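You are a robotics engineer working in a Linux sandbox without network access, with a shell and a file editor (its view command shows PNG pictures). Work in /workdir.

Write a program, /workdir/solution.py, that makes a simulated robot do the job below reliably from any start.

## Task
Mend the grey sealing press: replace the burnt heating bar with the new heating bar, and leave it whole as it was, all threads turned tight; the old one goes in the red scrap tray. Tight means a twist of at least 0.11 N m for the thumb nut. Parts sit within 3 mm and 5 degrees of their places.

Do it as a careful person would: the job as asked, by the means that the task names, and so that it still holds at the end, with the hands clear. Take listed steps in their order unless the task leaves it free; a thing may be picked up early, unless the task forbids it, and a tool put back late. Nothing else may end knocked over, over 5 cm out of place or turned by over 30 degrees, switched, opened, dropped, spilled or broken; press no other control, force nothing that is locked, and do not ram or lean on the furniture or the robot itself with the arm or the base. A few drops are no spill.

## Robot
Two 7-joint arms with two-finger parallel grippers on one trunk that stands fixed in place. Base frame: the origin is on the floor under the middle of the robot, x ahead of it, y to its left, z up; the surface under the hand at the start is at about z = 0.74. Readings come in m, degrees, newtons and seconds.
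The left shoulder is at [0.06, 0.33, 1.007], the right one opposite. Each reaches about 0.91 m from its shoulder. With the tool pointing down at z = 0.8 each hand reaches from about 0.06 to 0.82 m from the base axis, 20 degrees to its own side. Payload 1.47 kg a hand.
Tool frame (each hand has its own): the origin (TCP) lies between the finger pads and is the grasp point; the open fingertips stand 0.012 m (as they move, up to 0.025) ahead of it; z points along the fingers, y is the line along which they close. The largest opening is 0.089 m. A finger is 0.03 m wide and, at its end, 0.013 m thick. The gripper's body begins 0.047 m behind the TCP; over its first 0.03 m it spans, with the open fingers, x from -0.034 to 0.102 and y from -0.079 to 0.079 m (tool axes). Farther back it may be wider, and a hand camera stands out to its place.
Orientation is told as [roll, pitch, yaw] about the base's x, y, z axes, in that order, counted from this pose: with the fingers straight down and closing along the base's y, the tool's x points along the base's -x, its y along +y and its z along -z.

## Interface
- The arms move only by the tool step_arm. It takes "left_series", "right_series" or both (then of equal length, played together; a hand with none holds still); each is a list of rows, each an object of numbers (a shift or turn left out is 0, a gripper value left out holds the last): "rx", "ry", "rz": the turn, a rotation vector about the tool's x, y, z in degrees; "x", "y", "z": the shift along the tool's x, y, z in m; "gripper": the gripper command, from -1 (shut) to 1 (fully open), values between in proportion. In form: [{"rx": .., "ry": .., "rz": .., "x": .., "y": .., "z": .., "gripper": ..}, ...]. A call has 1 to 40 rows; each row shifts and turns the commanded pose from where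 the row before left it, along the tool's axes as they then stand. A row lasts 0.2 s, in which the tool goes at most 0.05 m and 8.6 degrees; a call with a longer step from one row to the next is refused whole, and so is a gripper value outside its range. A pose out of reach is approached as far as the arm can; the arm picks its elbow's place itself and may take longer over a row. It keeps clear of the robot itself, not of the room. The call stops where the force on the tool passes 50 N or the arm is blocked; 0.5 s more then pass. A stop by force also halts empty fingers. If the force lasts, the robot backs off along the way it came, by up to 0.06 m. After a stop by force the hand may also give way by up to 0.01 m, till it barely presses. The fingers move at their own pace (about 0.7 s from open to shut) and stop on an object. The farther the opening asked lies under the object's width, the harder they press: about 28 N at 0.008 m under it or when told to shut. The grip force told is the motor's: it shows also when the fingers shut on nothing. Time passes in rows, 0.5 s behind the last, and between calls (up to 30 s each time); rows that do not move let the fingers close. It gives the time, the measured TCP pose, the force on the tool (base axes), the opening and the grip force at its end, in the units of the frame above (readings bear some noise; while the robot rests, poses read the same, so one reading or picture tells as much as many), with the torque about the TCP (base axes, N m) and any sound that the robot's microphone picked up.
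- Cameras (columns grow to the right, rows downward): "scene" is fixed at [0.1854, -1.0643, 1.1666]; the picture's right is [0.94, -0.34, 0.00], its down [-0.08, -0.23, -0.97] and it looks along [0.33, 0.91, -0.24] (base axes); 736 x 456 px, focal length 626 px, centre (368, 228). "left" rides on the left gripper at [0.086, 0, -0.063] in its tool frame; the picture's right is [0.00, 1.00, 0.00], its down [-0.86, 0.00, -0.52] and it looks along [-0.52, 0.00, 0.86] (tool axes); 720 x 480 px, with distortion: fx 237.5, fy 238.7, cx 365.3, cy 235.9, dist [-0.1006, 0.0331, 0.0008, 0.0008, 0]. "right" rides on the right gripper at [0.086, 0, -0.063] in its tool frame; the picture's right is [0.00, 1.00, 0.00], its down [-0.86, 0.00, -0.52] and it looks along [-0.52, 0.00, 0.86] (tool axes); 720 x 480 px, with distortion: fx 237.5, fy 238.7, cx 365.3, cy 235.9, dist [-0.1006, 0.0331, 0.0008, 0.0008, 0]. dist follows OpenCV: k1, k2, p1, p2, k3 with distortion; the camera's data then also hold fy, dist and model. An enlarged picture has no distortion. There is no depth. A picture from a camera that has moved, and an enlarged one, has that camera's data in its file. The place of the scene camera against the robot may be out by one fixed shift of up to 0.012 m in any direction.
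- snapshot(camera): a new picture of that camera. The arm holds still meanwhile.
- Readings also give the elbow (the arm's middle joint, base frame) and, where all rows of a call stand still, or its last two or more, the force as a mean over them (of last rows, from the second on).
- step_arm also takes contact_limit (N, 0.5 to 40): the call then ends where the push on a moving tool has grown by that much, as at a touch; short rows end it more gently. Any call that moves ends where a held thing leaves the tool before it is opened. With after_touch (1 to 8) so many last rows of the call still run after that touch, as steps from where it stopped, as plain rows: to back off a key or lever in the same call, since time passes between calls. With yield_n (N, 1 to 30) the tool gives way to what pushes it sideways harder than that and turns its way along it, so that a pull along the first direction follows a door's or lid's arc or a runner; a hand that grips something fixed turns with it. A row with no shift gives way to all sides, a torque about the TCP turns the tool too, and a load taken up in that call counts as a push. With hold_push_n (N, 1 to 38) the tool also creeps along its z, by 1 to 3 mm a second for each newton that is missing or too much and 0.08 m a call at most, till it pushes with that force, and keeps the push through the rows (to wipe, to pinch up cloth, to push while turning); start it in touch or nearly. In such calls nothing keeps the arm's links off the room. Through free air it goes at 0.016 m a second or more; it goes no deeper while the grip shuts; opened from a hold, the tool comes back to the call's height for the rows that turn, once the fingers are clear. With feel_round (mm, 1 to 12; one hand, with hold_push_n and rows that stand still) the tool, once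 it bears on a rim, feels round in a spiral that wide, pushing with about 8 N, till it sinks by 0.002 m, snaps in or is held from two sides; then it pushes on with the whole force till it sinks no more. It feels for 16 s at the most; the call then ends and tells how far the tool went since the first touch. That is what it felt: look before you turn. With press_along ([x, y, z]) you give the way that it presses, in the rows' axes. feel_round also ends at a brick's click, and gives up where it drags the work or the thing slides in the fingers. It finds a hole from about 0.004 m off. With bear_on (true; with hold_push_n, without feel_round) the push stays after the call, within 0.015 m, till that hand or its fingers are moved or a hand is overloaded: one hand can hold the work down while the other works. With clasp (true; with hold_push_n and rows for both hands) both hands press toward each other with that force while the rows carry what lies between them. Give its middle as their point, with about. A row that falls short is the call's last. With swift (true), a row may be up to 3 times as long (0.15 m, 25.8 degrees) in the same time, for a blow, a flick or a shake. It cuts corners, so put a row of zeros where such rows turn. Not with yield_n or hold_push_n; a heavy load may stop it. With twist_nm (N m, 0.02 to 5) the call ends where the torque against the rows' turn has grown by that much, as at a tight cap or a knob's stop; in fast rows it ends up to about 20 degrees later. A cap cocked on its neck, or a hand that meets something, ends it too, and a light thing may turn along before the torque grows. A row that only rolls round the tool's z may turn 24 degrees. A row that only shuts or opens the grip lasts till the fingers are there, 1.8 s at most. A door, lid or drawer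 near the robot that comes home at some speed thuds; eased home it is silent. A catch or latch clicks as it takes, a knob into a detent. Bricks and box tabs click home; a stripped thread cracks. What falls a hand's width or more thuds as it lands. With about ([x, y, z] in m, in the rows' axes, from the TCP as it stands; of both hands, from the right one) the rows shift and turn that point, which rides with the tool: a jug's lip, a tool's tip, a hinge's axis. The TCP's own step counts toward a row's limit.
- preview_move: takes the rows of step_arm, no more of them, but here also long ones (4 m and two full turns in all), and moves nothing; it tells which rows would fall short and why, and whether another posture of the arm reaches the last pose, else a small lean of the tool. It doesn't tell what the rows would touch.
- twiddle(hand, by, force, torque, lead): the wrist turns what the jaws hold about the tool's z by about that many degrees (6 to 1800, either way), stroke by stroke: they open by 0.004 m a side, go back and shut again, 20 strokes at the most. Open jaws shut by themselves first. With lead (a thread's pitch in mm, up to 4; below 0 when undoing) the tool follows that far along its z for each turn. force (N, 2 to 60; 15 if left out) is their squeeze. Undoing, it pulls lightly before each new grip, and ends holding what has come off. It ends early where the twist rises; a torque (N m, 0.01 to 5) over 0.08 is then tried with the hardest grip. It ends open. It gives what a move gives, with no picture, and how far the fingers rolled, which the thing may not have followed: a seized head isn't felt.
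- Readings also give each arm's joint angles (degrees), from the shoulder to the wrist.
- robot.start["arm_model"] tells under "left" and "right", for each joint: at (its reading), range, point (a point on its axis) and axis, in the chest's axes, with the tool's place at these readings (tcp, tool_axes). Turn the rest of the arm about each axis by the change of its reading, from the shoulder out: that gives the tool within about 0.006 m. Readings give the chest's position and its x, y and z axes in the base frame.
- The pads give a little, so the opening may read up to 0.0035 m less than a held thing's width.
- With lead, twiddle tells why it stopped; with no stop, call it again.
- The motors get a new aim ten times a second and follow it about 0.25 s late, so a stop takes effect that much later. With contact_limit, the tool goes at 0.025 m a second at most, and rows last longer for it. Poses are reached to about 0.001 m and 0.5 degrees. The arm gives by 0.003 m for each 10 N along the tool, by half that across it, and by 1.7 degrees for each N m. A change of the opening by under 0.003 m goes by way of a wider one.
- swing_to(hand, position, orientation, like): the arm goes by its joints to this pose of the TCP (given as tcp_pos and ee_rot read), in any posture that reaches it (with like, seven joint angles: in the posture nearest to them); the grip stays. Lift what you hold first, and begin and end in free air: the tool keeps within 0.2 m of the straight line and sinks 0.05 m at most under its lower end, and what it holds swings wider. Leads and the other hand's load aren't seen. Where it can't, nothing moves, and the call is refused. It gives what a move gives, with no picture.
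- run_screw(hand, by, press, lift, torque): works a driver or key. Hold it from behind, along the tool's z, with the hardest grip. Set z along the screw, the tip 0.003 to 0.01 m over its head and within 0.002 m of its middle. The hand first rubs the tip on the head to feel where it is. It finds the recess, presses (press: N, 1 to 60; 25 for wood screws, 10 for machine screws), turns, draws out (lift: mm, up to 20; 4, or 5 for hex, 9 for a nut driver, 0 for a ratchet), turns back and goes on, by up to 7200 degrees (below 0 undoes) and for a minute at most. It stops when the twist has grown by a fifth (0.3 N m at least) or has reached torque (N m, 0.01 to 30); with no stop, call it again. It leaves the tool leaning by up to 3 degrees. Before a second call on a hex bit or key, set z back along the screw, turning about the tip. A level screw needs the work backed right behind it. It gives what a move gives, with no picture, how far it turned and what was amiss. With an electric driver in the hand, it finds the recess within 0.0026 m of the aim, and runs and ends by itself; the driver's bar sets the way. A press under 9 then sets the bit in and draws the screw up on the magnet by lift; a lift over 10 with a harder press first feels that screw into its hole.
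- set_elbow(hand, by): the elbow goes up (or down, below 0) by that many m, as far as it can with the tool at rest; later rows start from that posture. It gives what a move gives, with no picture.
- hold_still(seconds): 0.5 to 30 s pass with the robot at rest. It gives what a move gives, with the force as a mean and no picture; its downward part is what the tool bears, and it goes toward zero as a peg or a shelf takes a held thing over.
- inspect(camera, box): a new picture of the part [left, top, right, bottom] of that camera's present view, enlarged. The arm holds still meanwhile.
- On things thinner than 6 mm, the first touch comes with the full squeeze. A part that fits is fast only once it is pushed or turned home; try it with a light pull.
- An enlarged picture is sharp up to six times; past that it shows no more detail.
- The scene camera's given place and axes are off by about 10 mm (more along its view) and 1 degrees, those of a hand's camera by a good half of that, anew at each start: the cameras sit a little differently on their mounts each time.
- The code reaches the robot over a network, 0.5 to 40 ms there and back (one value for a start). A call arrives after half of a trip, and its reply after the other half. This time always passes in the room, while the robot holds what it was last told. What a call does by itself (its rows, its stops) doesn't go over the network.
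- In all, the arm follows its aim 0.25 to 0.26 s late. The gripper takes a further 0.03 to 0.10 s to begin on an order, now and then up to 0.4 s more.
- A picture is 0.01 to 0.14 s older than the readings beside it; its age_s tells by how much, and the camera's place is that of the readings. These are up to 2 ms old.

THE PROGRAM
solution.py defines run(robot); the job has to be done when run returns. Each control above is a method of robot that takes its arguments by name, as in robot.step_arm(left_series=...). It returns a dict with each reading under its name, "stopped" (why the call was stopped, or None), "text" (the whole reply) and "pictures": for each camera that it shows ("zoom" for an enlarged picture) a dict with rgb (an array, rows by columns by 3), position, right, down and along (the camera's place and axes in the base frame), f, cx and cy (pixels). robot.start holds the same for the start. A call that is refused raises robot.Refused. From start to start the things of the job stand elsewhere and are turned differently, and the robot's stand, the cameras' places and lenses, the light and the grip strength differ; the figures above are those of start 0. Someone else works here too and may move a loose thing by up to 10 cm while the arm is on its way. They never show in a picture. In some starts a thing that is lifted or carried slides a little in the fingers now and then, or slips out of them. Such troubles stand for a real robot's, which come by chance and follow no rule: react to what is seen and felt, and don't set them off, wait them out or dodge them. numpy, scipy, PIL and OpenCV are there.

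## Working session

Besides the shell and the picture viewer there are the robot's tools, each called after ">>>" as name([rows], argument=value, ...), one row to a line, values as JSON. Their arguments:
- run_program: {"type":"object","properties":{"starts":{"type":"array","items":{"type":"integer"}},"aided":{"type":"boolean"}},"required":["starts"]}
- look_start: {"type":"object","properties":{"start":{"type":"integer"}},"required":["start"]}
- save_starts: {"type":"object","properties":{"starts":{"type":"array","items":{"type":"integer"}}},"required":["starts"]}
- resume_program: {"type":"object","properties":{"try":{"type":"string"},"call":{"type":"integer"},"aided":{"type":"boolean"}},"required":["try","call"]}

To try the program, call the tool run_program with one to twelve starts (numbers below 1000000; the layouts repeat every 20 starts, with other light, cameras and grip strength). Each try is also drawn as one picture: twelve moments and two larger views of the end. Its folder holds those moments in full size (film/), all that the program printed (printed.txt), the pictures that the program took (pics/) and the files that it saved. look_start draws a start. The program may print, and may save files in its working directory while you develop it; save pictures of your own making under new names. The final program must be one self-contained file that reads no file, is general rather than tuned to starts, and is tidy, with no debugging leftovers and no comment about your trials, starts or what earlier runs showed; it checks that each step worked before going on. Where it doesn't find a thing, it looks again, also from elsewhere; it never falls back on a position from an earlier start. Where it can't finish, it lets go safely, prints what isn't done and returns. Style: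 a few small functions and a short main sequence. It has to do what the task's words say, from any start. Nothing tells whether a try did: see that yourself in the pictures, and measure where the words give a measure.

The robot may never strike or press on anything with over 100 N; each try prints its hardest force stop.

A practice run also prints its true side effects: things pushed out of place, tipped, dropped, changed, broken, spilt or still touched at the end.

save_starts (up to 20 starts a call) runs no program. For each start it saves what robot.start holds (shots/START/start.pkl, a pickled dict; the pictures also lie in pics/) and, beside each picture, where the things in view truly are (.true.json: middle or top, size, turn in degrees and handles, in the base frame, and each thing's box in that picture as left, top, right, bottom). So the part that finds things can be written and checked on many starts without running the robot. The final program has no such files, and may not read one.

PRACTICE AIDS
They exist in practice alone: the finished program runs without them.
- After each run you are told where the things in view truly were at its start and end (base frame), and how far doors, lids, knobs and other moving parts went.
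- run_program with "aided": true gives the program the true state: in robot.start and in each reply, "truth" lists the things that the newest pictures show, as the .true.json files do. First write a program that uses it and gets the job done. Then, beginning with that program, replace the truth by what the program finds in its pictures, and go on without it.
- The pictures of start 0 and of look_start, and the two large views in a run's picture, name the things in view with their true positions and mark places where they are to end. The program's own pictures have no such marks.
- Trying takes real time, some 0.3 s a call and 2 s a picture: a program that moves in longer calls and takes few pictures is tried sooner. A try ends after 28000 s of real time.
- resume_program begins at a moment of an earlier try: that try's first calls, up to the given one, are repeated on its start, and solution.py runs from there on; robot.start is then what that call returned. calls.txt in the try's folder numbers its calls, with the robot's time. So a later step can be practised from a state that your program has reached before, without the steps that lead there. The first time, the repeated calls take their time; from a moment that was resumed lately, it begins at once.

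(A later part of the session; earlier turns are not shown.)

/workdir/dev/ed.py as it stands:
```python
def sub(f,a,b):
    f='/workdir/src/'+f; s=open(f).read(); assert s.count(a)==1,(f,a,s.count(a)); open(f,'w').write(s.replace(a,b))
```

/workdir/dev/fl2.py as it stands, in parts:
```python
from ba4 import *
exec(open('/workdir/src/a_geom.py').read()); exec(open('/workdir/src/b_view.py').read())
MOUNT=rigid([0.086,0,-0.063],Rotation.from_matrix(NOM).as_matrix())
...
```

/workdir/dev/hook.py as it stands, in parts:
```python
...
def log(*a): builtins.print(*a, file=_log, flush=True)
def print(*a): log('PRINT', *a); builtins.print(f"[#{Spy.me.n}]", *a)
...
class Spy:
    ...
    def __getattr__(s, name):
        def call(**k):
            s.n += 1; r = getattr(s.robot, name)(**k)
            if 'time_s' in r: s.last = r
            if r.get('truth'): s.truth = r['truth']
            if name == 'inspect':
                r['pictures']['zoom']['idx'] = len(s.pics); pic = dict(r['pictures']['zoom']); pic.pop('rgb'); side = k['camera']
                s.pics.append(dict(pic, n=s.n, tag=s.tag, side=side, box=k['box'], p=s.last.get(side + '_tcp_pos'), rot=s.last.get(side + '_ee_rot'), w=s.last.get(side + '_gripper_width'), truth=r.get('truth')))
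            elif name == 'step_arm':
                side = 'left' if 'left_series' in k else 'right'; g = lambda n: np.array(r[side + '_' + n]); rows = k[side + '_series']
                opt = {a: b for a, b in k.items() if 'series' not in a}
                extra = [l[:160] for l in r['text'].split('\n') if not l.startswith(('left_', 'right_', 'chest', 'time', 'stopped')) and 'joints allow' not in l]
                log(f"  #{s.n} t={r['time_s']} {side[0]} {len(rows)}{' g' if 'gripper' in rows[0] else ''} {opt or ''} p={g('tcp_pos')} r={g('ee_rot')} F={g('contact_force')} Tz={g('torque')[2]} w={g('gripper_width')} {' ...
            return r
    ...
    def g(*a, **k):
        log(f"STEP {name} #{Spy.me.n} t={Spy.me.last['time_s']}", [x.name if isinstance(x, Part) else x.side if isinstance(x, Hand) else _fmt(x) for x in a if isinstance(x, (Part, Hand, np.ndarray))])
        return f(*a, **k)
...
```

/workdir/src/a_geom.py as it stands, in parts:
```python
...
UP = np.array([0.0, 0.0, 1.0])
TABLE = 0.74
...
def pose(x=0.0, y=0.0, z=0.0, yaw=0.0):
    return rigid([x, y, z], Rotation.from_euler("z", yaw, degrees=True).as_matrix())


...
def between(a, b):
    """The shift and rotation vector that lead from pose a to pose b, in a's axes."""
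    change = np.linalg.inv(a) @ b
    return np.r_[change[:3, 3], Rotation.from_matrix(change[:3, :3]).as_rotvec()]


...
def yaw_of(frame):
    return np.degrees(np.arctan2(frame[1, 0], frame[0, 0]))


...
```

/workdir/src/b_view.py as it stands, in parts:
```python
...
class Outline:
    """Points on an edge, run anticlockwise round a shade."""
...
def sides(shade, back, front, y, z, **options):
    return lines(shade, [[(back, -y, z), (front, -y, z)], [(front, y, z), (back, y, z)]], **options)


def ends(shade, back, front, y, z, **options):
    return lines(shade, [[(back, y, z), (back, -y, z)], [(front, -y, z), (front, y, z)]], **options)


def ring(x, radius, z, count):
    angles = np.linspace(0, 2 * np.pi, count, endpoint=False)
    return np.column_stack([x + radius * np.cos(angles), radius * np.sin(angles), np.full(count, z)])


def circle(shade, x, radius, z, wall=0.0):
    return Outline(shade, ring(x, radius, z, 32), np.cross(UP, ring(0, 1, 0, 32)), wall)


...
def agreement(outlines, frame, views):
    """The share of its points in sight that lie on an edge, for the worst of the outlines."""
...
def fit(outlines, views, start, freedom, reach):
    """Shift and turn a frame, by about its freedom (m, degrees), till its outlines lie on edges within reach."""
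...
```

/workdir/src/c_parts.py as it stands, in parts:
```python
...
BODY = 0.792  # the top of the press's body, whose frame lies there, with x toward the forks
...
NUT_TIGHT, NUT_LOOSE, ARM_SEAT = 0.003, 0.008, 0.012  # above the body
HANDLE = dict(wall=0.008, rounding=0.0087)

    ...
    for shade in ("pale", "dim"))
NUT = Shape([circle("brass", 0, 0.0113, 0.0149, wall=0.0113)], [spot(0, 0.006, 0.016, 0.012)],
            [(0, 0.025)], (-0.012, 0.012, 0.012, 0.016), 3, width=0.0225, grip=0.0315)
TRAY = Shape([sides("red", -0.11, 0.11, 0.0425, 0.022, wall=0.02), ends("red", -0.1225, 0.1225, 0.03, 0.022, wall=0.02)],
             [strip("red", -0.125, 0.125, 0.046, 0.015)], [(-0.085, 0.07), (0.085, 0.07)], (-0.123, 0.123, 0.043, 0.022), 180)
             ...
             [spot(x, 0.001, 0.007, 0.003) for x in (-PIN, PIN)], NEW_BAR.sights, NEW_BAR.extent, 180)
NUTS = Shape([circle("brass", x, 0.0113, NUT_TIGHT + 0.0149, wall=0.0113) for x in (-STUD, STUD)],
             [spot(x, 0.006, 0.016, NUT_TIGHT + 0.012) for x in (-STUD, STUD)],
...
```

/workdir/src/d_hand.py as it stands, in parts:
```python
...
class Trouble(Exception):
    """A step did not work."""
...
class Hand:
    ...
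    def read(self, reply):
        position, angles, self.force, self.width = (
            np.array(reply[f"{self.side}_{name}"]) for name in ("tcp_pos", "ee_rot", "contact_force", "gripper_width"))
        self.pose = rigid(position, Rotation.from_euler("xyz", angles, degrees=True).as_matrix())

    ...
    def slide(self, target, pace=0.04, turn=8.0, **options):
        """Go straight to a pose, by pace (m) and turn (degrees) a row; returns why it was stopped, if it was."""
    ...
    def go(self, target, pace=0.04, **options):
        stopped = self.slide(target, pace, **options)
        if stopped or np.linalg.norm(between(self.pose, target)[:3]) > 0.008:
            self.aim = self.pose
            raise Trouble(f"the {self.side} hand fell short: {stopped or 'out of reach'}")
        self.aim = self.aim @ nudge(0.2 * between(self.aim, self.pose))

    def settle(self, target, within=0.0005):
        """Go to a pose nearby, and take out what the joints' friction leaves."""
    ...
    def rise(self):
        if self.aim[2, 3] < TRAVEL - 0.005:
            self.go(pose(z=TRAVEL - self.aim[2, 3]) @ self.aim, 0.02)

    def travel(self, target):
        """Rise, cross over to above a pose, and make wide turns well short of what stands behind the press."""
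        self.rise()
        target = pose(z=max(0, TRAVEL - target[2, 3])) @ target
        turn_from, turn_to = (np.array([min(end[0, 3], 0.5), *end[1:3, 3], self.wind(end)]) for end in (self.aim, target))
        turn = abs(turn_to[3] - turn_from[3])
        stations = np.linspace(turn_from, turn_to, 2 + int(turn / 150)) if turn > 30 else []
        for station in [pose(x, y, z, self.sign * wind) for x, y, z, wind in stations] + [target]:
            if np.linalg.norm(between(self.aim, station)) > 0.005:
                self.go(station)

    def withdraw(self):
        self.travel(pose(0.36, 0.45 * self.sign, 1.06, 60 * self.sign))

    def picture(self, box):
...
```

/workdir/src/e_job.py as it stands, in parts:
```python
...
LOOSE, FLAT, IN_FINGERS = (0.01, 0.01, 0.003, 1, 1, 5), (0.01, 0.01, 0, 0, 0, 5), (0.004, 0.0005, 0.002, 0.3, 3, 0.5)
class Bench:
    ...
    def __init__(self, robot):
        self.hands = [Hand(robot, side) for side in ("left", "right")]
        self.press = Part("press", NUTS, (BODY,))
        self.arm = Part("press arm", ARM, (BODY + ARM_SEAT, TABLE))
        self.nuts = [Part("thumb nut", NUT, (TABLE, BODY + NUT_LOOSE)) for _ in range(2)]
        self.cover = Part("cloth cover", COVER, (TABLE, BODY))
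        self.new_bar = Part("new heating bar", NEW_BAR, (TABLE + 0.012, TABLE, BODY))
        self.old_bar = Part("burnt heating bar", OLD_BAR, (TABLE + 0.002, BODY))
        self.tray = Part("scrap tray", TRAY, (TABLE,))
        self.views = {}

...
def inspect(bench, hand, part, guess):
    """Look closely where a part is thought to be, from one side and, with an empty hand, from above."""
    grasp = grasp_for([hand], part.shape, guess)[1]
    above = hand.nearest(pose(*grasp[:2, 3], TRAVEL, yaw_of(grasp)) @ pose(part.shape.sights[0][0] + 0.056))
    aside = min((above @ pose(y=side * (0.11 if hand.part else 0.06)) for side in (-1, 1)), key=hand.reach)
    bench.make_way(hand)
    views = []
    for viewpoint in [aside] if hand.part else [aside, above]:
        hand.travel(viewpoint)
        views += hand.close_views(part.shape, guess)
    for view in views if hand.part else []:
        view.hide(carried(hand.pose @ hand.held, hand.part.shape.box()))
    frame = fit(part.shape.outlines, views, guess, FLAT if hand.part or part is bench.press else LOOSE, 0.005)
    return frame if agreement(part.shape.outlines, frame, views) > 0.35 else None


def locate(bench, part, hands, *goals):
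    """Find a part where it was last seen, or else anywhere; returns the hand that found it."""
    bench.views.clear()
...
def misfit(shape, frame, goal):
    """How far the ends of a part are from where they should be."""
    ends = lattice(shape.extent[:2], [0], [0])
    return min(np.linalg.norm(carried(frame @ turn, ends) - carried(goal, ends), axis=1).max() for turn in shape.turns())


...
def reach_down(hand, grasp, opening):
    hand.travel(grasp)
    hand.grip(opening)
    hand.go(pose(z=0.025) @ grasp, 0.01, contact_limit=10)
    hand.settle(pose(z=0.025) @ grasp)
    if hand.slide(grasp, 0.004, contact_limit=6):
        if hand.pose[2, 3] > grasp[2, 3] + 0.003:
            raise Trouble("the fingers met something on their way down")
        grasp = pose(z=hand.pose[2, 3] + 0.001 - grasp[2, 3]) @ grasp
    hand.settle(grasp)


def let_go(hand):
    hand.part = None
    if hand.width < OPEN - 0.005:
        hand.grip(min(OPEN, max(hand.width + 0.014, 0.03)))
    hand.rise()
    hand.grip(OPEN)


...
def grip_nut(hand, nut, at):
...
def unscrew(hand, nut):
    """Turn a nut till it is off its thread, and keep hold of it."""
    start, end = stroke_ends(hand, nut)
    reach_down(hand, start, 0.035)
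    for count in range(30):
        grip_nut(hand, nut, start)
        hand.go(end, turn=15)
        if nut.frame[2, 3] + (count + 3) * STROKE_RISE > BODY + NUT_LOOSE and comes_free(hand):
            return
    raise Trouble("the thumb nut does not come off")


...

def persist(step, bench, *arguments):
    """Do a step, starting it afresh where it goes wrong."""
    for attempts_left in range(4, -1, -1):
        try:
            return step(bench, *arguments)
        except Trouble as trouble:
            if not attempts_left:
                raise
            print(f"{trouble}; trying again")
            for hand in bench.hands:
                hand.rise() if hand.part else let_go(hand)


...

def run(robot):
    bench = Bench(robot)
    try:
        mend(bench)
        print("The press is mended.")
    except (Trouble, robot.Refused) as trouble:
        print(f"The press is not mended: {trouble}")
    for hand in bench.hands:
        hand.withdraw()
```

```bash
cd /workdir/dev && python - <<'EOF'
from ed import sub
sub('b_view.py','''def circle(shade, x, radius, z, wall=0.0):
    return Outline(shade, ring(x, radius, z, 32), np.cross(UP, ring(0, 1, 0, 32)), wall)''','''def circle(shade, x, radius, z, **options):
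    return Outline(shade, ring(x, radius, z, 32), np.cross(UP, ring(0, 1, 0, 32)), **options)''')
sub('c_parts.py','HANDLE = dict(wall=0.008, rounding=0.0087)','HANDLE, KNURL = dict(wall=0.008, rounding=0.0087), dict(wall=0.0102, rounding=0.0007)')
sub('c_parts.py','circle("brass", 0, 0.0113, 0.0149, wall=0.0113)','circle("brass", 0, 0.0106, 0.0148, **KNURL)')
sub('c_parts.py','circle("brass", x, 0.0113, NUT_TIGHT + 0.0149, wall=0.0113)','circle("brass", x, 0.0106, NUT_TIGHT + 0.0148, **KNURL)')
sub('c_parts.py','sides("red", -0.11, 0.11, 0.0425, 0.022, wall=0.02), ends("red", -0.1225, 0.1225, 0.03, 0.022, wall=0.02)','sides("red", -0.105, 0.105, 0.0424, 0.021, wall=0.016), ends("red", -0.1224, 0.1224, 0.028, 0.021, wall=0.016)')
sub('d_hand.py','''        position, angles, self.force, self.width = (
            np.array(reply[f"{self.side}_{name}"]) for name in ("tcp_pos", "ee_rot", "contact_force", "gripper_width"))
''','''        position, angles, self.force, self.width, self.joints = (
            np.array(reply[f"{self.side}_{name}"])
            for name in ("tcp_pos", "ee_rot", "contact_force", "gripper_width", "joint angles"))
''')
sub('d_hand.py','''            if np.linalg.norm(between(self.aim, station)) > 0.005:
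                self.go(station)
''','''            if np.linalg.norm(between(self.aim, station)) > 0.005:
                self.go(station)
            if abs(self.joints[2]) > 25:  # an elbow that wanders sideways runs the shoulder to its end
                self.read(self.robot.set_elbow(hand=self.side, by=0.1))
                self.aim = self.pose
''')
sub('e_job.py','''    frame = fit(part.shape.outlines, views, guess, FLAT if hand.part or part is bench.press else LOOSE, 0.005)
    return frame if agreement(part.shape.outlines, frame, views) > 0.35 else None
''','''    frame = fit(part.shape.outlines, views, guess, FLAT if hand.part or part is bench.press else LOOSE, 0.005)
    level = pose(*frame[:2, 3], min(part.levels, key=lambda z: abs(z - frame[2, 3])), yaw_of(frame))
    if misfit(part.shape, frame, level) < 0.002:
        frame = fit(part.shape.outlines, views, level, FLAT, 0.002)
    return frame if agreement(part.shape.outlines, frame, views) > 0.6 else None
''')
sub('e_job.py','NUT, (TABLE, BODY + NUT_LOOSE))','NUT, (TABLE, BODY + NUT_LOOSE, BODY + NUT_TIGHT))')
sub('e_job.py','OLD_BAR, (TABLE + 0.002, BODY))','OLD_BAR, (TABLE + 0.004, TABLE, BODY))')
sub('e_job.py','''    hand.go(pose(z=0.025) @ grasp, 0.01, contact_limit=10)
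    hand.settle(pose(z=0.025) @ grasp)
    if hand.slide(grasp, 0.004, contact_limit=6):
        if hand.pose[2, 3] > grasp[2, 3] + 0.003:
            raise Trouble("the fingers met something on their way down")
        grasp = pose(z=hand.pose[2, 3] + 0.001 - grasp[2, 3]) @ grasp
    hand.settle(grasp)
''','''    hand.go(pose(z=0.025) @ grasp, 0.01, contact_limit=10)
    hand.settle(pose(z=0.025) @ grasp, 0.001)
    if hand.slide(grasp, 0.004, contact_limit=6):
        if hand.pose[2, 3] > grasp[2, 3] + 0.003:
            raise Trouble("the fingers met something on their way down")
        hand.go(pose(z=0.002) @ hand.aim)
''')
sub('e_job.py','''    reach_down(hand, start, 0.035)
    for count in range(30):
        grip_nut(hand, nut, start)
        hand.go(end, turn=15)''','''    reach_down(hand, start, 0.035)
    hand.settle(start)
    for count in range(30):
        grip_nut(hand, nut, start)
        hand.go(end, turn=15)''')
sub('e_job.py','''    reach_down(hand, start, 0.035)
    for count in range(30):
        grip_nut(hand, nut, start)
        if hand.slide''','''    reach_down(hand, start, 0.035)
    hand.settle(start)
    for count in range(30):
        grip_nut(hand, nut, start)
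        if hand.slide''')
sub('e_job.py','''    for attempts_left in range(4, -1, -1):
        try:
            return step(bench, *arguments)
        except Trouble as trouble:
            if not attempts_left:
                raise
            print(f"{trouble}; trying again")
            for hand in bench.hands:
                hand.rise() if hand.part else let_go(hand)
''','''    for attempt in range(ATTEMPTS):
        try:
            for hand in bench.hands if attempt else []:
                hand.rise() if hand.part else let_go(hand)
            return step(bench, *arguments)
        except Trouble as trouble:
            if attempt == ATTEMPTS - 1:
                raise
            print(f"{trouble}; trying again")
''')
sub('e_job.py','''def persist(''','''ATTEMPTS = 6


def persist(''')
sub('e_job.py','''def run(robot):''','''def clear_hands(bench):
    """Lay down what is still held, and take both hands away."""
    for hand in bench.hands:
        if hand.part:
            hand.slide(pose(z=TABLE + 0.02 - hand.aim[2, 3]) @ hand.aim, 0.004, contact_limit=4)
        let_go(hand)
        hand.withdraw()


def run(robot):''')
sub('e_job.py','''    for hand in bench.hands:
        hand.withdraw()
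''','''    persist(clear_hands, bench)
''')
s=open('hook.py').read()
s=s.replace("w={g('gripper_width')} {","w={g('gripper_width')} q={g('joint angles')[:3]} {")
s=s.replace("            elif name == 'step_arm':","            elif name == 'set_elbow': log(f\"  #{s.n} ELBOW {k['hand']}\", r[k['hand'] + '_joint angles'], r[k['hand'] + '_tcp_pos'])\n            elif name == 'step_arm':")
open('hook.py','w').write(s)
EOF
cd .. && ./mk.sh
```

```text
898 solution.py
```

>>> run_program(starts=[0,1,3,6,12,14], aided=true)

```text
start 0: the program ran to its end; ended at 889 s after 729 calls; force stops 0; side effects: none; picture: runs/018_start0/film.png
truly, at the start (base frame, m): grey press body middle [0.619, 0.068, 0.789], turned -82.0 degrees; new heating bar middle [0.484, 0.02, 0.756], turned -79.0 degrees; cloth cover middle [0.626, 0.049, 0.798], turned -82.0 degrees; press arm middle [0.624, 0.064, 0.827], turned -82.0 degrees; thumb nut middle [0.609, 0.164, 0.803], turned -82.0 degrees; thumb nut middle [0.643, -0.066, 0.803], turned -82.0 degrees; scrap tray top [0.567, -0.23, 0.744], turned 178.0 degrees; yellow sample cone middle [0.437, 0.315, 0.806], turned -90.0 degrees; blue sample cone middle [0.513, 0.315, 0.806], turned -90.0 degrees; red sample cone middle [0.589, 0.315, 0.806], turned -90.0 degrees; cone carrier middle [0.551, 0.315, 0.782], turned -90.0 degrees; green sample cone middle [0.665, 0.315, 0.806], turned -90.0 degrees; red scrap tray middle [0.567, -0.23, 0.751], turned 178.0 degrees; card rest middle [0.484, 0.02, 0.746], turned -79.0 degrees; toothpick pot middle [0.426, 0.47, 0.769], turned -90.0 degrees; stand plinth middle [0.587, 0.53, 0.752], turned -90.0 degrees
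truly, at the end (base frame, m): grey press body middle [0.619, 0.068, 0.789], turned -82.0 degrees; new heating bar middle [0.625, 0.048, 0.796], turned -82.0 degrees; cloth cover middle [0.625, 0.048, 0.798], turned -82.0 degrees; press arm middle [0.591, -0.412, 0.762], turned -9.0 degrees; thumb nut middle [0.409, 0.153, 0.748], turned -88.0 degrees; thumb nut middle [0.642, -0.066, 0.803], turned -29.0 degrees; burnt heating bar middle [0.568, -0.229, 0.748], turned -2.0 degrees; scrap tray top [0.567, -0.23, 0.744], turned 178.0 degrees; yellow sample cone middle [0.437, 0.315, 0.806], turned -90.0 degrees; toothpick pot middle [0.426, 0.47, 0.769], turned -90.0 degrees; blue sample cone middle [0.513, 0.315, 0.806], turned -90.0 degrees; green t-shirt middle [0.406, -0.585, 0.762]; red sample cone middle [0.589, 0.315, 0.806], turned -90.0 degrees; cone carrier middle [0.551, 0.315, 0.782], turned -90.0 degrees; stand plinth middle [0.587, 0.53, 0.752], turned -90.0 degrees; green sample cone middle [0.665, 0.315, 0.806], turned -90.0 degrees
[#513] the thumb nut slipped out of the right hand; trying again
[#586] the thumb nut is not in its place; trying again
[#613] the fingers missed the thumb nut; trying again
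[#650] the fingers missed the thumb nut; trying again
[#684] the fingers missed the thumb nut; trying again
[#719] The press is not mended: the fingers missed the thumb nut

start 1: the program ran to its end; ended at 1746 s after 1271 calls; force stops 0; side effects: none; picture: runs/018_start1/film.png
truly, at the start (base frame, m): grey press body middle [0.537, 0.101, 0.789], turned -77.0 degrees; new heating bar middle [0.385, 0.078, 0.756], turned -96.0 degrees; cloth cover middle [0.546, 0.083, 0.798], turned -77.0 degrees; press arm middle [0.542, 0.097, 0.827], turned -77.0 degrees; thumb nut middle [0.52, 0.196, 0.803], turned -77.0 degrees; thumb nut middle [0.572, -0.03, 0.803], turned -77.0 degrees; scrap tray top [0.496, -0.171, 0.744], turned 162.0 degrees; yellow sample cone middle [0.387, 0.365, 0.806], turned -90.0 degrees; blue sample cone middle [0.463, 0.365, 0.806], turned -90.0 degrees; red scrap tray middle [0.496, -0.171, 0.751], turned 162.0 degrees; red sample cone middle [0.539, 0.365, 0.806], turned -90.0 degrees; cone carrier middle [0.501, 0.365, 0.782], turned -90.0 degrees; card rest middle [0.385, 0.078, 0.746], turned -96.0 degrees; green sample cone middle [0.615, 0.365, 0.806], turned -90.0 degrees; leaflet middle [0.789, -0.05, 0.873], turned -93.0 degrees; toothpick pot middle [0.376, 0.52, 0.769], turned -90.0 degrees
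truly, at the end (base frame, m): grey press body middle [0.537, 0.099, 0.789], turned -78.0 degrees; new heating bar middle [0.545, 0.08, 0.796], turned -78.0 degrees; cloth cover middle [0.546, 0.08, 0.798], turned -78.0 degrees; press arm middle [0.382, 0.085, 0.768], turned 117.0 degrees; thumb nut middle [0.521, 0.194, 0.803], turned -24.0 degrees; thumb nut middle [0.569, -0.033, 0.803], turned -122.0 degrees; burnt heating bar middle [0.495, -0.171, 0.748], turned -18.0 degrees; scrap tray top [0.496, -0.171, 0.744], turned 162.0 degrees; yellow sample cone middle [0.387, 0.365, 0.806], turned -90.0 degrees; blue sample cone middle [0.463, 0.365, 0.806], turned -90.0 degrees; toothpick pot middle [0.376, 0.52, 0.769], turned -90.0 degrees; red sample cone middle [0.539, 0.365, 0.806], turned -90.0 degrees; green t-shirt middle [0.356, -0.535, 0.762]; cone carrier middle [0.501, 0.365, 0.782], turned -90.0 degrees; green sample cone middle [0.615, 0.365, 0.806], turned -90.0 degrees; stand plinth middle [0.537, 0.58, 0.752], turned -90.0 degrees
[#424] the new heating bar slipped out of the left hand; trying again
[#896] the press is not to be found; trying again
[#959] the press is not to be found; trying again
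[#977] the press arm slipped out of the right hand; trying again
[#1073] the press arm is not to be found; trying again
[#1162] the press arm is not to be found; trying again
[#1266] The press is not mended: the press arm is not to be found

start 3: the program ran to its end; ended at 930 s after 704 calls; force stops 0; side effects: none; picture: runs/018_start3/film.png
truly, at the start (base frame, m): grey press body middle [0.615, -0.041, 0.789], turned -88.0 degrees; new heating bar middle [0.474, 0.069, 0.756], turned -62.0 degrees; cloth cover middle [0.619, -0.061, 0.798], turned -88.0 degrees; press arm middle [0.619, -0.046, 0.827], turned -88.0 degrees; thumb nut middle [0.616, 0.055, 0.803], turned -88.0 degrees; thumb nut middle [0.623, -0.177, 0.803], turned -88.0 degrees; scrap tray top [0.442, -0.162, 0.744], turned -59.0 degrees; yellow sample cone middle [0.387, 0.315, 0.806], turned -90.0 degrees; blue sample cone middle [0.463, 0.315, 0.806], turned -90.0 degrees; card rest middle [0.474, 0.069, 0.746], turned -62.0 degrees; red scrap tray middle [0.442, -0.162, 0.751], turned -59.0 degrees; red sample cone middle [0.539, 0.315, 0.806], turned -90.0 degrees; cone carrier middle [0.501, 0.315, 0.782], turned -90.0 degrees; green sample cone middle [0.615, 0.315, 0.806], turned -90.0 degrees
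truly, at the end (base frame, m): grey press body middle [0.613, -0.041, 0.789], turned -89.0 degrees; new heating bar middle [0.617, -0.061, 0.796], turned -89.0 degrees; cloth cover middle [0.618, -0.061, 0.798], turned -89.0 degrees; press arm middle [0.566, -0.41, 0.762], turned -5.0 degrees; thumb nut middle [0.519, -0.074, 0.748], turned 156.0 degrees; thumb nut middle [0.619, -0.177, 0.803], turned 9.0 degrees; burnt heating bar middle [0.442, -0.162, 0.748], turned -59.0 degrees; scrap tray top [0.442, -0.162, 0.744], turned -59.0 degrees; yellow sample cone middle [0.387, 0.315, 0.806], turned -90.0 degrees; blue sample cone middle [0.463, 0.315, 0.806], turned -90.0 degrees; toothpick pot middle [0.376, 0.47, 0.769], turned -90.0 degrees; red sample cone middle [0.539, 0.315, 0.806], turned -90.0 degrees; green t-shirt middle [0.356, -0.585, 0.762]; cone carrier middle [0.501, 0.315, 0.782], turned -90.0 degrees; stand plinth middle [0.537, 0.53, 0.752], turned -90.0 degrees; green sample cone middle [0.615, 0.315, 0.806], turned -90.0 degrees
[#57] the press arm does not go down into its place; trying again
[#67] the press arm does not go down into its place; trying again
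[#80] the press arm does not go down into its place; trying again
[#625] the thumb nut is not tight; trying again
[#697] The press is not mended: row 1 steps farther than a row can; nothing moved

start 6: the program ran to its end; ended at 1523 s after 1135 calls; force stops 0; side effects: none; picture: runs/018_start6/film.png
truly, at the start (base frame, m): grey press body middle [0.608, 0.064, 0.789], turned -93.0 degrees; new heating bar middle [0.493, 0.186, 0.756], turned -89.0 degrees; cloth cover middle [0.611, 0.044, 0.798], turned -93.0 degrees; press arm middle [0.612, 0.059, 0.827], turned -93.0 degrees; thumb nut middle [0.616, 0.16, 0.803], turned -93.0 degrees; thumb nut middle [0.606, -0.072, 0.803], turned -93.0 degrees; scrap tray top [0.486, -0.091, 0.744], turned -88.0 degrees; yellow sample cone middle [0.487, 0.415, 0.806], turned -90.0 degrees; red scrap tray middle [0.486, -0.091, 0.751], turned -88.0 degrees; card rest middle [0.493, 0.186, 0.746], turned -89.0 degrees; blue sample cone middle [0.563, 0.415, 0.806], turned -90.0 degrees; red sample cone middle [0.639, 0.415, 0.806], turned -90.0 degrees; cone carrier middle [0.601, 0.415, 0.782], turned -90.0 degrees; green sample cone middle [0.715, 0.415, 0.806], turned -90.0 degrees; green t-shirt middle [0.456, -0.485, 0.762]
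truly, at the end (base frame, m): grey press body middle [0.608, 0.064, 0.789], turned -92.0 degrees; new heating bar middle [0.61, 0.044, 0.796], turned -92.0 degrees; cloth cover middle [0.61, 0.044, 0.798], turned -92.0 degrees; press arm middle [0.458, 0.152, 0.78], turned 180.0 degrees; thumb nut middle [0.615, 0.16, 0.803], turned -135.0 degrees; thumb nut middle [0.606, -0.072, 0.803], turned -138.0 degrees; burnt heating bar middle [0.486, -0.091, 0.748], turned -88.0 degrees; scrap tray top [0.486, -0.091, 0.744], turned -88.0 degrees; yellow sample cone middle [0.487, 0.415, 0.806], turned -90.0 degrees; blue sample cone middle [0.563, 0.415, 0.806], turned -90.0 degrees; green t-shirt middle [0.456, -0.485, 0.762]; toothpick pot middle [0.476, 0.57, 0.769], turned -90.0 degrees; red sample cone middle [0.639, 0.415, 0.806], turned -90.0 degrees; cone carrier middle [0.601, 0.415, 0.782], turned -90.0 degrees; green sample cone middle [0.715, 0.415, 0.806], turned -90.0 degrees; card rest middle [0.492, 0.186, 0.746], turned -89.0 degrees
[#837] the press is not to be found; trying again
[#895] the press is not to be found; trying again
[#955] the press is not to be found; trying again
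[#1013] the press is not to be found; trying again
[#1071] the press is not to be found; trying again
[#1129] The press is not mended: the press is not to be found

start 12: the program ran to its end; ended at 1892 s after 1486 calls; force stops 0; side effects: spare arm on the floor; picture: runs/018_start12/film.png
truly, at the start (base frame, m): grey press body middle [0.586, 0.071, 0.789], turned -107.0 degrees; new heating bar middle [0.399, -0.007, 0.756], turned -92.0 degrees; cloth cover middle [0.584, 0.051, 0.798], turned -107.0 degrees; press arm middle [0.588, 0.065, 0.827], turned -107.0 degrees; thumb nut middle [0.617, 0.162, 0.803], turned -107.0 degrees; thumb nut middle [0.551, -0.06, 0.803], turned -107.0 degrees; scrap tray top [0.58, -0.212, 0.744], turned 172.0 degrees; yellow sample cone middle [0.437, 0.315, 0.806], turned -90.0 degrees; blue sample cone middle [0.513, 0.315, 0.806], turned -90.0 degrees; red sample cone middle [0.589, 0.315, 0.806], turned -90.0 degrees; red scrap tray middle [0.58, -0.212, 0.751], turned 172.0 degrees; card rest middle [0.399, -0.007, 0.746], turned -92.0 degrees; cone carrier middle [0.551, 0.315, 0.782], turned -90.0 degrees; green sample cone middle [0.665, 0.315, 0.806], turned -90.0 degrees; toothpick pot middle [0.426, 0.47, 0.769], turned -90.0 degrees; leaflet middle [0.85, -0.051, 0.873], turned -89.0 degrees
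truly, at the end (base frame, m): grey press body middle [0.543, 0.085, 0.789], turned -122.0 degrees; new heating bar middle [0.536, 0.066, 0.796], turned -122.0 degrees; cloth cover middle [0.536, 0.066, 0.798], turned -122.0 degrees; press arm middle [0.235, -0.336, 0.021], turned 78.0 degrees; thumb nut middle [0.597, 0.165, 0.803], turned 157.0 degrees; thumb nut middle [0.475, -0.033, 0.803], turned -166.0 degrees; burnt heating bar middle [0.58, -0.212, 0.748], turned -8.0 degrees; scrap tray top [0.58, -0.212, 0.744], turned 172.0 degrees; yellow sample cone middle [0.437, 0.315, 0.806], turned -90.0 degrees; toothpick pot middle [0.426, 0.47, 0.769], turned -90.0 degrees; blue sample cone middle [0.513, 0.315, 0.806], turned -90.0 degrees; green t-shirt middle [0.406, -0.585, 0.762]; red sample cone middle [0.589, 0.315, 0.806], turned -90.0 degrees; cone carrier middle [0.551, 0.315, 0.782], turned -90.0 degrees; stand plinth middle [0.587, 0.53, 0.752], turned -90.0 degrees; green sample cone middle [0.665, 0.315, 0.806], turned -90.0 degrees
[#599] the fingers missed the thumb nut; trying again
[#666] the fingers missed the thumb nut; trying again
[#737] the fingers missed the thumb nut; trying again
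[#925] the thumb nut is not in its place; trying again
[#1036] the thumb nut is not tight; trying again
[#1089] the thumb nut is not tight; trying again
[#1247] the press is not to be found; trying again
[#1272] the press arm slipped out of the right hand; trying again
[#1374] the press arm is not to be found; trying again
[#1471] the right hand fell short: out of reach; trying again
[#1476] the right hand fell short: out of reach; trying again
[#1479] The press is not mended: the right hand fell short: out of reach

start 14: the program ran to its end; ended at 392 s after 320 calls; force stops 0; side effects: none; picture: runs/018_start14/film.png
truly, at the start (base frame, m): grey press body middle [0.576, -0.116, 0.789], turned -84.0 degrees; new heating bar middle [0.524, 0.164, 0.756], turned -113.0 degrees; cloth cover middle [0.582, -0.135, 0.798], turned -84.0 degrees; press arm middle [0.581, -0.12, 0.827], turned -84.0 degrees; thumb nut middle [0.571, -0.02, 0.803], turned -84.0 degrees; thumb nut middle [0.593, -0.251, 0.803], turned -84.0 degrees; scrap tray top [0.415, -0.141, 0.744], turned -90.0 degrees; yellow sample cone middle [0.437, 0.315, 0.806], turned -90.0 degrees; blue sample cone middle [0.513, 0.315, 0.806], turned -90.0 degrees; card rest middle [0.524, 0.164, 0.746], turned -113.0 degrees; red sample cone middle [0.589, 0.315, 0.806], turned -90.0 degrees; cone carrier middle [0.551, 0.315, 0.782], turned -90.0 degrees; green sample cone middle [0.665, 0.315, 0.806], turned -90.0 degrees; red scrap tray middle [0.415, -0.141, 0.751], turned -90.0 degrees; toothpick pot middle [0.426, 0.47, 0.769], turned -90.0 degrees
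truly, at the end (base frame, m): grey press body middle [0.576, -0.116, 0.789], turned -84.0 degrees; new heating bar middle [0.524, 0.164, 0.756], turned -113.0 degrees; cloth cover middle [0.582, -0.136, 0.798], turned -84.0 degrees; press arm middle [0.561, -0.411, 0.762], turned -3.0 degrees; thumb nut middle [0.571, -0.02, 0.803], turned -84.0 degrees; thumb nut middle [0.492, -0.381, 0.751], turned -164.0 degrees; scrap tray top [0.415, -0.141, 0.744], turned -90.0 degrees; yellow sample cone middle [0.437, 0.315, 0.806], turned -90.0 degrees; toothpick pot middle [0.426, 0.47, 0.769], turned -90.0 degrees; blue sample cone middle [0.513, 0.315, 0.806], turned -90.0 degrees; green t-shirt middle [0.406, -0.585, 0.762]; red sample cone middle [0.589, 0.315, 0.806], turned -90.0 degrees; cone carrier middle [0.551, 0.315, 0.782], turned -90.0 degrees; stand plinth middle [0.587, 0.53, 0.752], turned -90.0 degrees; green sample cone middle [0.665, 0.315, 0.806], turned -90.0 degrees; red checked tea towel middle [0.643, -0.567, 0.759]
[#172] the thumb nut slipped out of the right hand; trying again
[#218] the fingers met something on their way down; trying again
[#238] the fingers met something on their way down; trying again
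[#258] the fingers met something on their way down; trying again
[#278] the fingers met something on their way down; trying again
[#315] The press is not mended: the fingers met something on their way down
```

```bash
cd /workdir && cat > lg.sh <<'EOF'
#!/bin/bash
# lg.sh run from to
awk -v a=$2 -v b=$3 '{ if (match($0,/^  #[0-9]+/)) n=substr($0,4,RLENGTH-3)+0; if (n>=a && n<=b) print }' /workdir/runs/$1/log.txt | sed -e "s/contact_limit/cl/; s/stopped in row/row/; s/the force on the tool changed by as much as was asked.*/force/; s/  */ /g; s/\[ /[/g; s/ \]/]/g" | cut -c1-${4:-210}
EOF
chmod +x lg.sh; ./lg.sh 018_start0 500 530 | grep -v SEARCH; echo ...; ./lg.sh 018_start0 572 615 | grep -v SEARCH
```

```text
 #500 ELBOW right [-132.0, -14.7, 147.2, 112.7, 9.6, 55.3, -88.4] [0.5514, -0.1764, 0.9004]
FIT 46 NUT loose [542.3 -119.3 740.] [0. -0.4 -81.] moved [-0. -0. -0.] agree [0.92] [([0.409, 0.153, 0.748], -88.0, 0), ([0.542, -0.119, 0.748], -100.0, 0)]
FIT 47 NUT flat [542.2 -119.2 740.] [-0. -0. -81.] moved [-0.1 -0. 0.] agree [0.92] [([0.409, 0.153, 0.748], -88.0, 0), ([0.542, -0.119, 0.748], -100.0, 0)]
 #503 t=636.8 r 2 p=[0.54 -0.1184 0.9006] r=[0. -0.1 -81.1] F=[0.1 -0.6 -0.4] Tz=0.0 w=0.0887 q=[-129.1 -16.1 150.7] 
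 #504 ELBOW right [-129.2, -16.1, 150.7, 110.3, 9.5, 55.9, -81.7] [0.5399, -0.1185, 0.9005]
 #505 t=638.8 r 1 g p=[0.5399 -0.1185 0.9005] r=[0. 0. -81.1] F=[-0.2 -0.2 1.2] Tz=0.02 w=0.0425 q=[-129.2 -16.1 150.7] 
 #506 t=643.5 r 11 {'cl': 10} p=[0.5453 -0.1146 0.7978] r=[0. 0.1 -81.1] F=[-0.1 -0.1 0.3] Tz=0.01 w=0.0425 q=[-127.9 -28.4 149.8] 
 #507 t=644.2 r 1 p=[0.5436 -0.1163 0.797] r=[0. 0. -81.1] F=[0.7 0.1 -0.1] Tz=0.0 w=0.0425 q=[-129.4 -27.7 151.5] 
 #508 t=645.0 r 1 p=[0.543 -0.1178 0.797] r=[0. 0. -81.1] F=[0.7 0.2 -0.5] Tz=0.01 w=0.0425 q=[-129.4 -27.5 151.4] 
 #509 t=645.7 r 1 p=[0.5424 -0.1191 0.7972] r=[0. 0. -80.8] F=[0.4 0.6 0.4] Tz=0.0 w=0.0425 q=[-129.4 -27.4 151.4] 
 #510 t=647.6 r 7 {'cl': 6} p=[0.544 -0.1195 0.7712] r=[0. 0. -80.6] F=[1. -0.1 0.7] Tz=0.02 w=0.0425 q=[-130.3 -30.8 152.5] 
 #511 t=648.6 r 1 g p=[0.5439 -0.1195 0.7713] r=[0. 0. -81.] F=[0.7 0.6 0.1] Tz=0.01 w=0.0222 q=[-130.2 -30.8 152.4] 
 #512 t=650.9 r 9 {'cl': 14} p=[0.5433 -0.1204 0.7962] r=[0. 0. -81.] F=[0.1 0.3 -1.3] Tz=-0.01 w=0.0222 q=[-128.5 -27.8 150.2] 
 #513 t=652.6 r 6 p=[0.543 -0.1191 0.9019] r=[0. 0.1 -81.] F=[-0.2 -0.7 -0.1] Tz=-0.01 w=0.016 q=[-124.5 -17.4 145.1] ['heard: thud']
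PRINT the thumb nut slipped out of the right hand; trying again
 #514 t=653.7 l 1 g p=[0.3604 0.4495 1.0603] r=[-0.2 -0.1 59.9] F=[-0.2 -0.5 -0.3] Tz=-0.01 w=0.0889 q=[3.6 -32.9 -19.] STOP row 1 (right hand): the held thing left the tool; the commanded pose is now the 
 #515 t=654.8 r 1 g p=[0.5432 -0.1193 0.9014] r=[0. 0.1 -81.] F=[-0.5 0.5 -0.4] Tz=-0.02 w=0.0299 q=[-124.6 -17.5 145.1] 
 #516 t=656.0 r 1 g p=[0.5432 -0.1193 0.9014] r=[0. 0.1 -81.] F=[-0.5 -0.8 0.8] Tz=0.01 w=0.0888 q=[-124.6 -17.5 145.1] 
STEP move #516 t=656.0 ['thumb nut', 'press', '[-116. 0. 8.] [0. 0. 0.]']
 #517 t=657.2 r 3 p=[0.491 -0.1825 0.9027] r=[0.1 0.1 -80.9] F=[-0.1 0.9 -0.1] Tz=0.03 w=0.0888 q=[-120.5 -2.2 139.] 
 #518 ELBOW right [-120.5, -2.4, 139.1, 126.0, 2.0, 52.2, -81.7] [0.4913, -0.1827, 0.9026]
 #521 t=660.2 r 2 p=[0.5514 -0.1767 0.8991] r=[-0.1 0. -81.] F=[-0.1 -0.5 -0.5] Tz=-0.02 w=0.0888 q=[-126.6 -15.9 141.1] 
 #522 ELBOW right [-126.5, -16.0, 141.1, 112.6, 12.2, 55.5, -90.3] [0.5518, -0.1759, 0.8992]
FIT 48 NUT loose [543.3 -118.8 740.] [0. 0. -81.] moved [-0.2 1.1 0.] agree [0.0] [([0.409, 0.153, 0.748], -88.0, 0), ([0.465, -0.16, 0.748], -46.0, 180)]
FIT 49 NUT flat [544.5 -119.1 740.] [-0. -0. -81.] moved [0.5 1.2 0.] agree [0.0] [([0.409, 0.153, 0.748], -88.0, 0), ([0.465, -0.16, 0.748], -46.0, 180)]
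 #525 t=663.1 r 2 p=[0.4995 -0.1761 0.8981] r=[0.1 0.1 -81.] F=[0.1 -0.7 0.7] Tz=-0.01 w=0.0888 q=[-119.5 -5.2 138.] 
 #526 ELBOW right [-119.5, -5.3, 138.1, 124.2, 4.5, 52.0, -83.1] [0.4995, -0.176, 0.8982]
 #527 t=666.7 r 11 p=[0.4991 -0.1988 1.0833] r=[-0.2 -0.3 -0.1] F=[1.2 -0.2 0.4] Tz=0.02 w=0.0888 q=[-118.7 5.6 137.9] 
 #528 ELBOW right [-118.8, 5.5, 137.9, 102.4, -4.1, 81.6, -159.9] [0.4995, -0.1988, 1.0831]
 #529 t=668.4 r 1 p=[0.5202 -0.1989 1.0778] r=[-0.1 0.3 0.3] F=[0.4 0.1 0.1] Tz=-0.04 w=0.0888 q=[-119.1 -0.3 134.9] 
 #530 ELBOW right [-119.0, -0.2, 134.9, 98.5, 0.1, 81.6, -164.4] [0.52, -0.1987, 1.078]
...
 #572 t=716.5 r 1 p=[0.6425 -0.0675 0.8481] r=[0.1 2.6 -79.] F=[-0.2 -0.3 -0.8] Tz=-0.03 w=0.0229 q=[-135.8 -42.9 150.7] 
 #573 t=717.2 r 1 p=[0.6425 -0.0676 0.8481] r=[0. 2.6 -79.] F=[0.3 -0.9 -0.3] Tz=-0.01 w=0.0229 q=[-135.8 -42.9 150.7] 
 #574 t=718.0 r 1 p=[0.6427 -0.0677 0.8489] r=[0.1 2.6 -78.6] F=[-0.5 0.2 -0.7] Tz=0.0 w=0.0229 q=[-135.8 -42.9 150.7] 
 #575 t=721.3 r 14 {'cl': 4} p=[0.6421 -0.0675 0.823] r=[0. 2.7 -78.5] F=[-0.6 1.3 -0.7] Tz=0.0 w=0.0229 q=[-135.8 -44.9 151.1] 
 #576 t=722.2 r 1 g p=[0.6426 -0.0688 0.8229] r=[0. 2.7 -78.5] F=[0.3 -0.9 -0.2] Tz=0.0 w=0.0368 q=[-135.9 -44.9 151.] 
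 #577 t=723.6 r 4 p=[0.6415 -0.07 0.8995] r=[0. 2.7 -78.5] F=[0.6 -0.4 -0.2] Tz=0.02 w=0.0368 q=[-135.4 -39.6 149.] 
 #578 t=724.7 r 1 g p=[0.6416 -0.07 0.9004] r=[0.1 2.7 -78.7] F=[0. -0.4 -0.3] Tz=0.0 w=0.0884 q=[-135.3 -39.6 148.9] 
 #579 t=726.6 r 3 p=[0.5939 -0.132 0.9] r=[-0.1 -0.1 -78.3] F=[-0.6 -0.4 0.2] Tz=-0.02 w=0.0884 q=[-129.9 -26.6 144.7] 
 #580 ELBOW right [-141.1, -24.0, 158.3, 98.4, 9.9, 59.7, -87.8] [0.5938, -0.132, 0.9]
 #583 t=729.8 r 2 p=[0.6546 -0.1218 0.901] r=[-0.1 -0.1 -78.7] F=[-0.7 -0.8 -0.7] Tz=-0.01 w=0.0885 q=[-139.7 -38.2 150.3] 
 #584 ELBOW right [-145.3, -36.6, 158.4, 79.0, 13.7, 66.9, -89.6] [0.6552, -0.1217, 0.9008]
FIT 54 NUT loose [642.2 -67. 790.7] [-0.2 -0.1 -78.5] moved [1.2 0.2 -3.7] agree [0.86] [([0.409, 0.153, 0.748], -88.0, 0), ([0.642, -0.067, 0.803], -41.0, 180)]
PRINT the thumb nut is not in its place; trying again
 #587 t=732.7 l 1 g p=[0.3582 0.4475 1.059] r=[-0.4 0. 59.8] F=[-0.2 0.5 -0.5] Tz=0.0 w=0.0889 q=[4.7 -33.7 -19.7] 
 #588 t=734.2 r 1 g p=[0.6548 -0.1226 0.9008] r=[0. -0.1 -78.7] F=[0.1 -0.3 0.2] Tz=0.03 w=0.0885 q=[-145.2 -36.5 158.3] 
STEP move #588 t=734.2 ['thumb nut', 'press', '[-116. 0. 8.] [0. 0. 0.]']
 #589 t=736.0 r 2 p=[0.5899 -0.1305 0.9008] r=[0.1 0.1 -81.5] F=[-0.7 0.2 0.7] Tz=0.01 w=0.0885 q=[-133.1 -24.7 149.2] 
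 #590 ELBOW right [-153.9, -21.8, 173.6, 99.7, 2.9, 58.5, -79.8] [0.5898, -0.1306, 0.9008]
 #593 t=739.3 r 2 p=[0.6488 -0.1257 0.8982] r=[0. 0.1 -81.5] F=[0.2 -0.1 0.2] Tz=0.02 w=0.0885 q=[-148.3 -34.4 163.] 
 #594 ELBOW right [-148.3, -34.5, 163.0, 82.1, 10.6, 65.0, -85.4] [0.6489, -0.1248, 0.8982]
FIT 55 NUT loose [642.2 -67.1 790.3] [0.1 -0.5 -78.5] moved [0.1 0. -0.4] agree [0.92] [([0.409, 0.153, 0.748], -88.0, 0), ([0.642, -0.067, 0.803], -41.0, 180)]
STEP unscrew #596 t=741.2 ['right', 'thumb nut']
 #597 t=742.8 r 4 p=[0.5018 -0.1221 0.899] r=[-0.1 -0.1 -81.3] F=[0.1 -0.7 -0.8] Tz=0.02 w=0.0885 q=[-122. -9.5 146.] 
 #598 ELBOW right [-122.0, -9.6, 146.0, 118.8, 6.6, 53.6, -78.3] [0.5019, -0.122, 0.8989]
 #599 t=746.5 r 8 p=[0.4981 -0.0696 0.9008] r=[0.2 -0.2 -139.8] F=[-0.2 0.4 -0.7] Tz=0.01 w=0.0885 q=[-115.8 -14.1 144.3] 
 #600 ELBOW right [-115.8, -14.1, 144.3, 113.7, 9.7, 55.3, -16.4] [0.4982, -0.0696, 0.9009]
 #601 t=748.7 r 4 p=[0.6426 -0.0664 0.9011] r=[-0.1 0.1 -140.2] F=[0.6 -0.6 -0.4] Tz=0.0 w=0.0885 q=[-133.4 -41.3 146.8] 
 #602 ELBOW right [-141.5, -38.4, 159.4, 76.1, 13.7, 67.8, -22.8] [0.6426, -0.0667, 0.9007]
 #603 t=750.8 r 1 g p=[0.6425 -0.0667 0.9006] r=[-0.1 0.2 -140.3] F=[-0.9 -0.2 0.] Tz=-0.04 w=0.0343 q=[-141.5 -38.4 159.3] 
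 #604 t=753.1 r 5 {'cl': 10} p=[0.6432 -0.0669 0.8528] r=[-0.1 0.1 -139.8] F=[-0.3 -0.2 -0.4] Tz=0.0 w=0.0343 q=[-136.2 -42.9 152.2] 
 #605 t=753.8 r 1 p=[0.6431 -0.067 0.8542] r=[-0.1 0.1 -139.9] F=[0.5 0.5 0.] Tz=-0.03 w=0.0343 q=[-136.2 -42.7 152.1] 
 #606 t=754.5 r 1 p=[0.6422 -0.0669 0.8564] r=[-0.1 0.1 -139.9] F=[-0.4 -0.1 -0.7] Tz=-0.02 w=0.0343 q=[-136. -42.4 152.] 
 #607 t=756.5 r 7 {'cl': 6} p=[0.6417 -0.067 0.8299] r=[-0.1 0. -139.9] F=[0.2 0.9 0.6] Tz=0.01 w=0.0343 q=[-135.7 -44.4 152.] 
 #608 t=757.2 r 1 p=[0.6417 -0.067 0.8302] r=[-0.1 0.1 -139.9] F=[-0.3 0.4 -0.5] Tz=0.03 w=0.0343 q=[-135.7 -44.3 152.] 
 #609 t=757.9 r 1 p=[0.6421 -0.0667 0.8307] r=[0.1 -0.2 -140.3] F=[0.4 0. -0.3] Tz=0.01 w=0.0343 q=[-135.6 -44.6 151.8] 
 #610 t=758.6 r 1 p=[0.6419 -0.0675 0.8318] r=[0.1 -0.2 -140.3] F=[0.8 -0.6 0.2] Tz=-0.03 w=0.0343 q=[-135.6 -44.4 151.7] 
 #611 t=759.4 r 1 p=[0.6416 -0.0671 0.8317] r=[-0.1 0.1 -139.9] F=[0.1 -0.8 -1.5] Tz=0.0 w=0.0343 q=[-135.6 -44.2 151.9] 
 #612 t=760.1 r 1 p=[0.6417 -0.0672 0.8316] r=[-0.1 0.1 -139.9] F=[-0.6 -0.2 -0.2] Tz=0.01 w=0.0343 q=[-135.6 -44.3 151.9] 
 #613 t=761.2 r 1 g p=[0.642 -0.0672 0.8328] r=[0. 0.1 -139.9] F=[0. -0.8 2.9] Tz=0.02 w=0.0155 q=[-135.6 -44.2 151.8] 
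PRINT the fingers missed the thumb nut; trying again
 #614 t=762.0 l 1 g p=[0.3582 0.4475 1.059] r=[-0.4 0. 59.8] F=[-1. -0.1 0.4] Tz=0.0 w=0.0889 q=[4.7 -33.7 -19.7] 
 #615 t=762.9 r 1 g p=[0.6413 -0.0673 0.8313] r=[0. 0.1 -139.9] F=[0.1 0.9 -0.2] Tz=0.01 w=0.0295 q=[-135.6 -44.2 151.8] 
```

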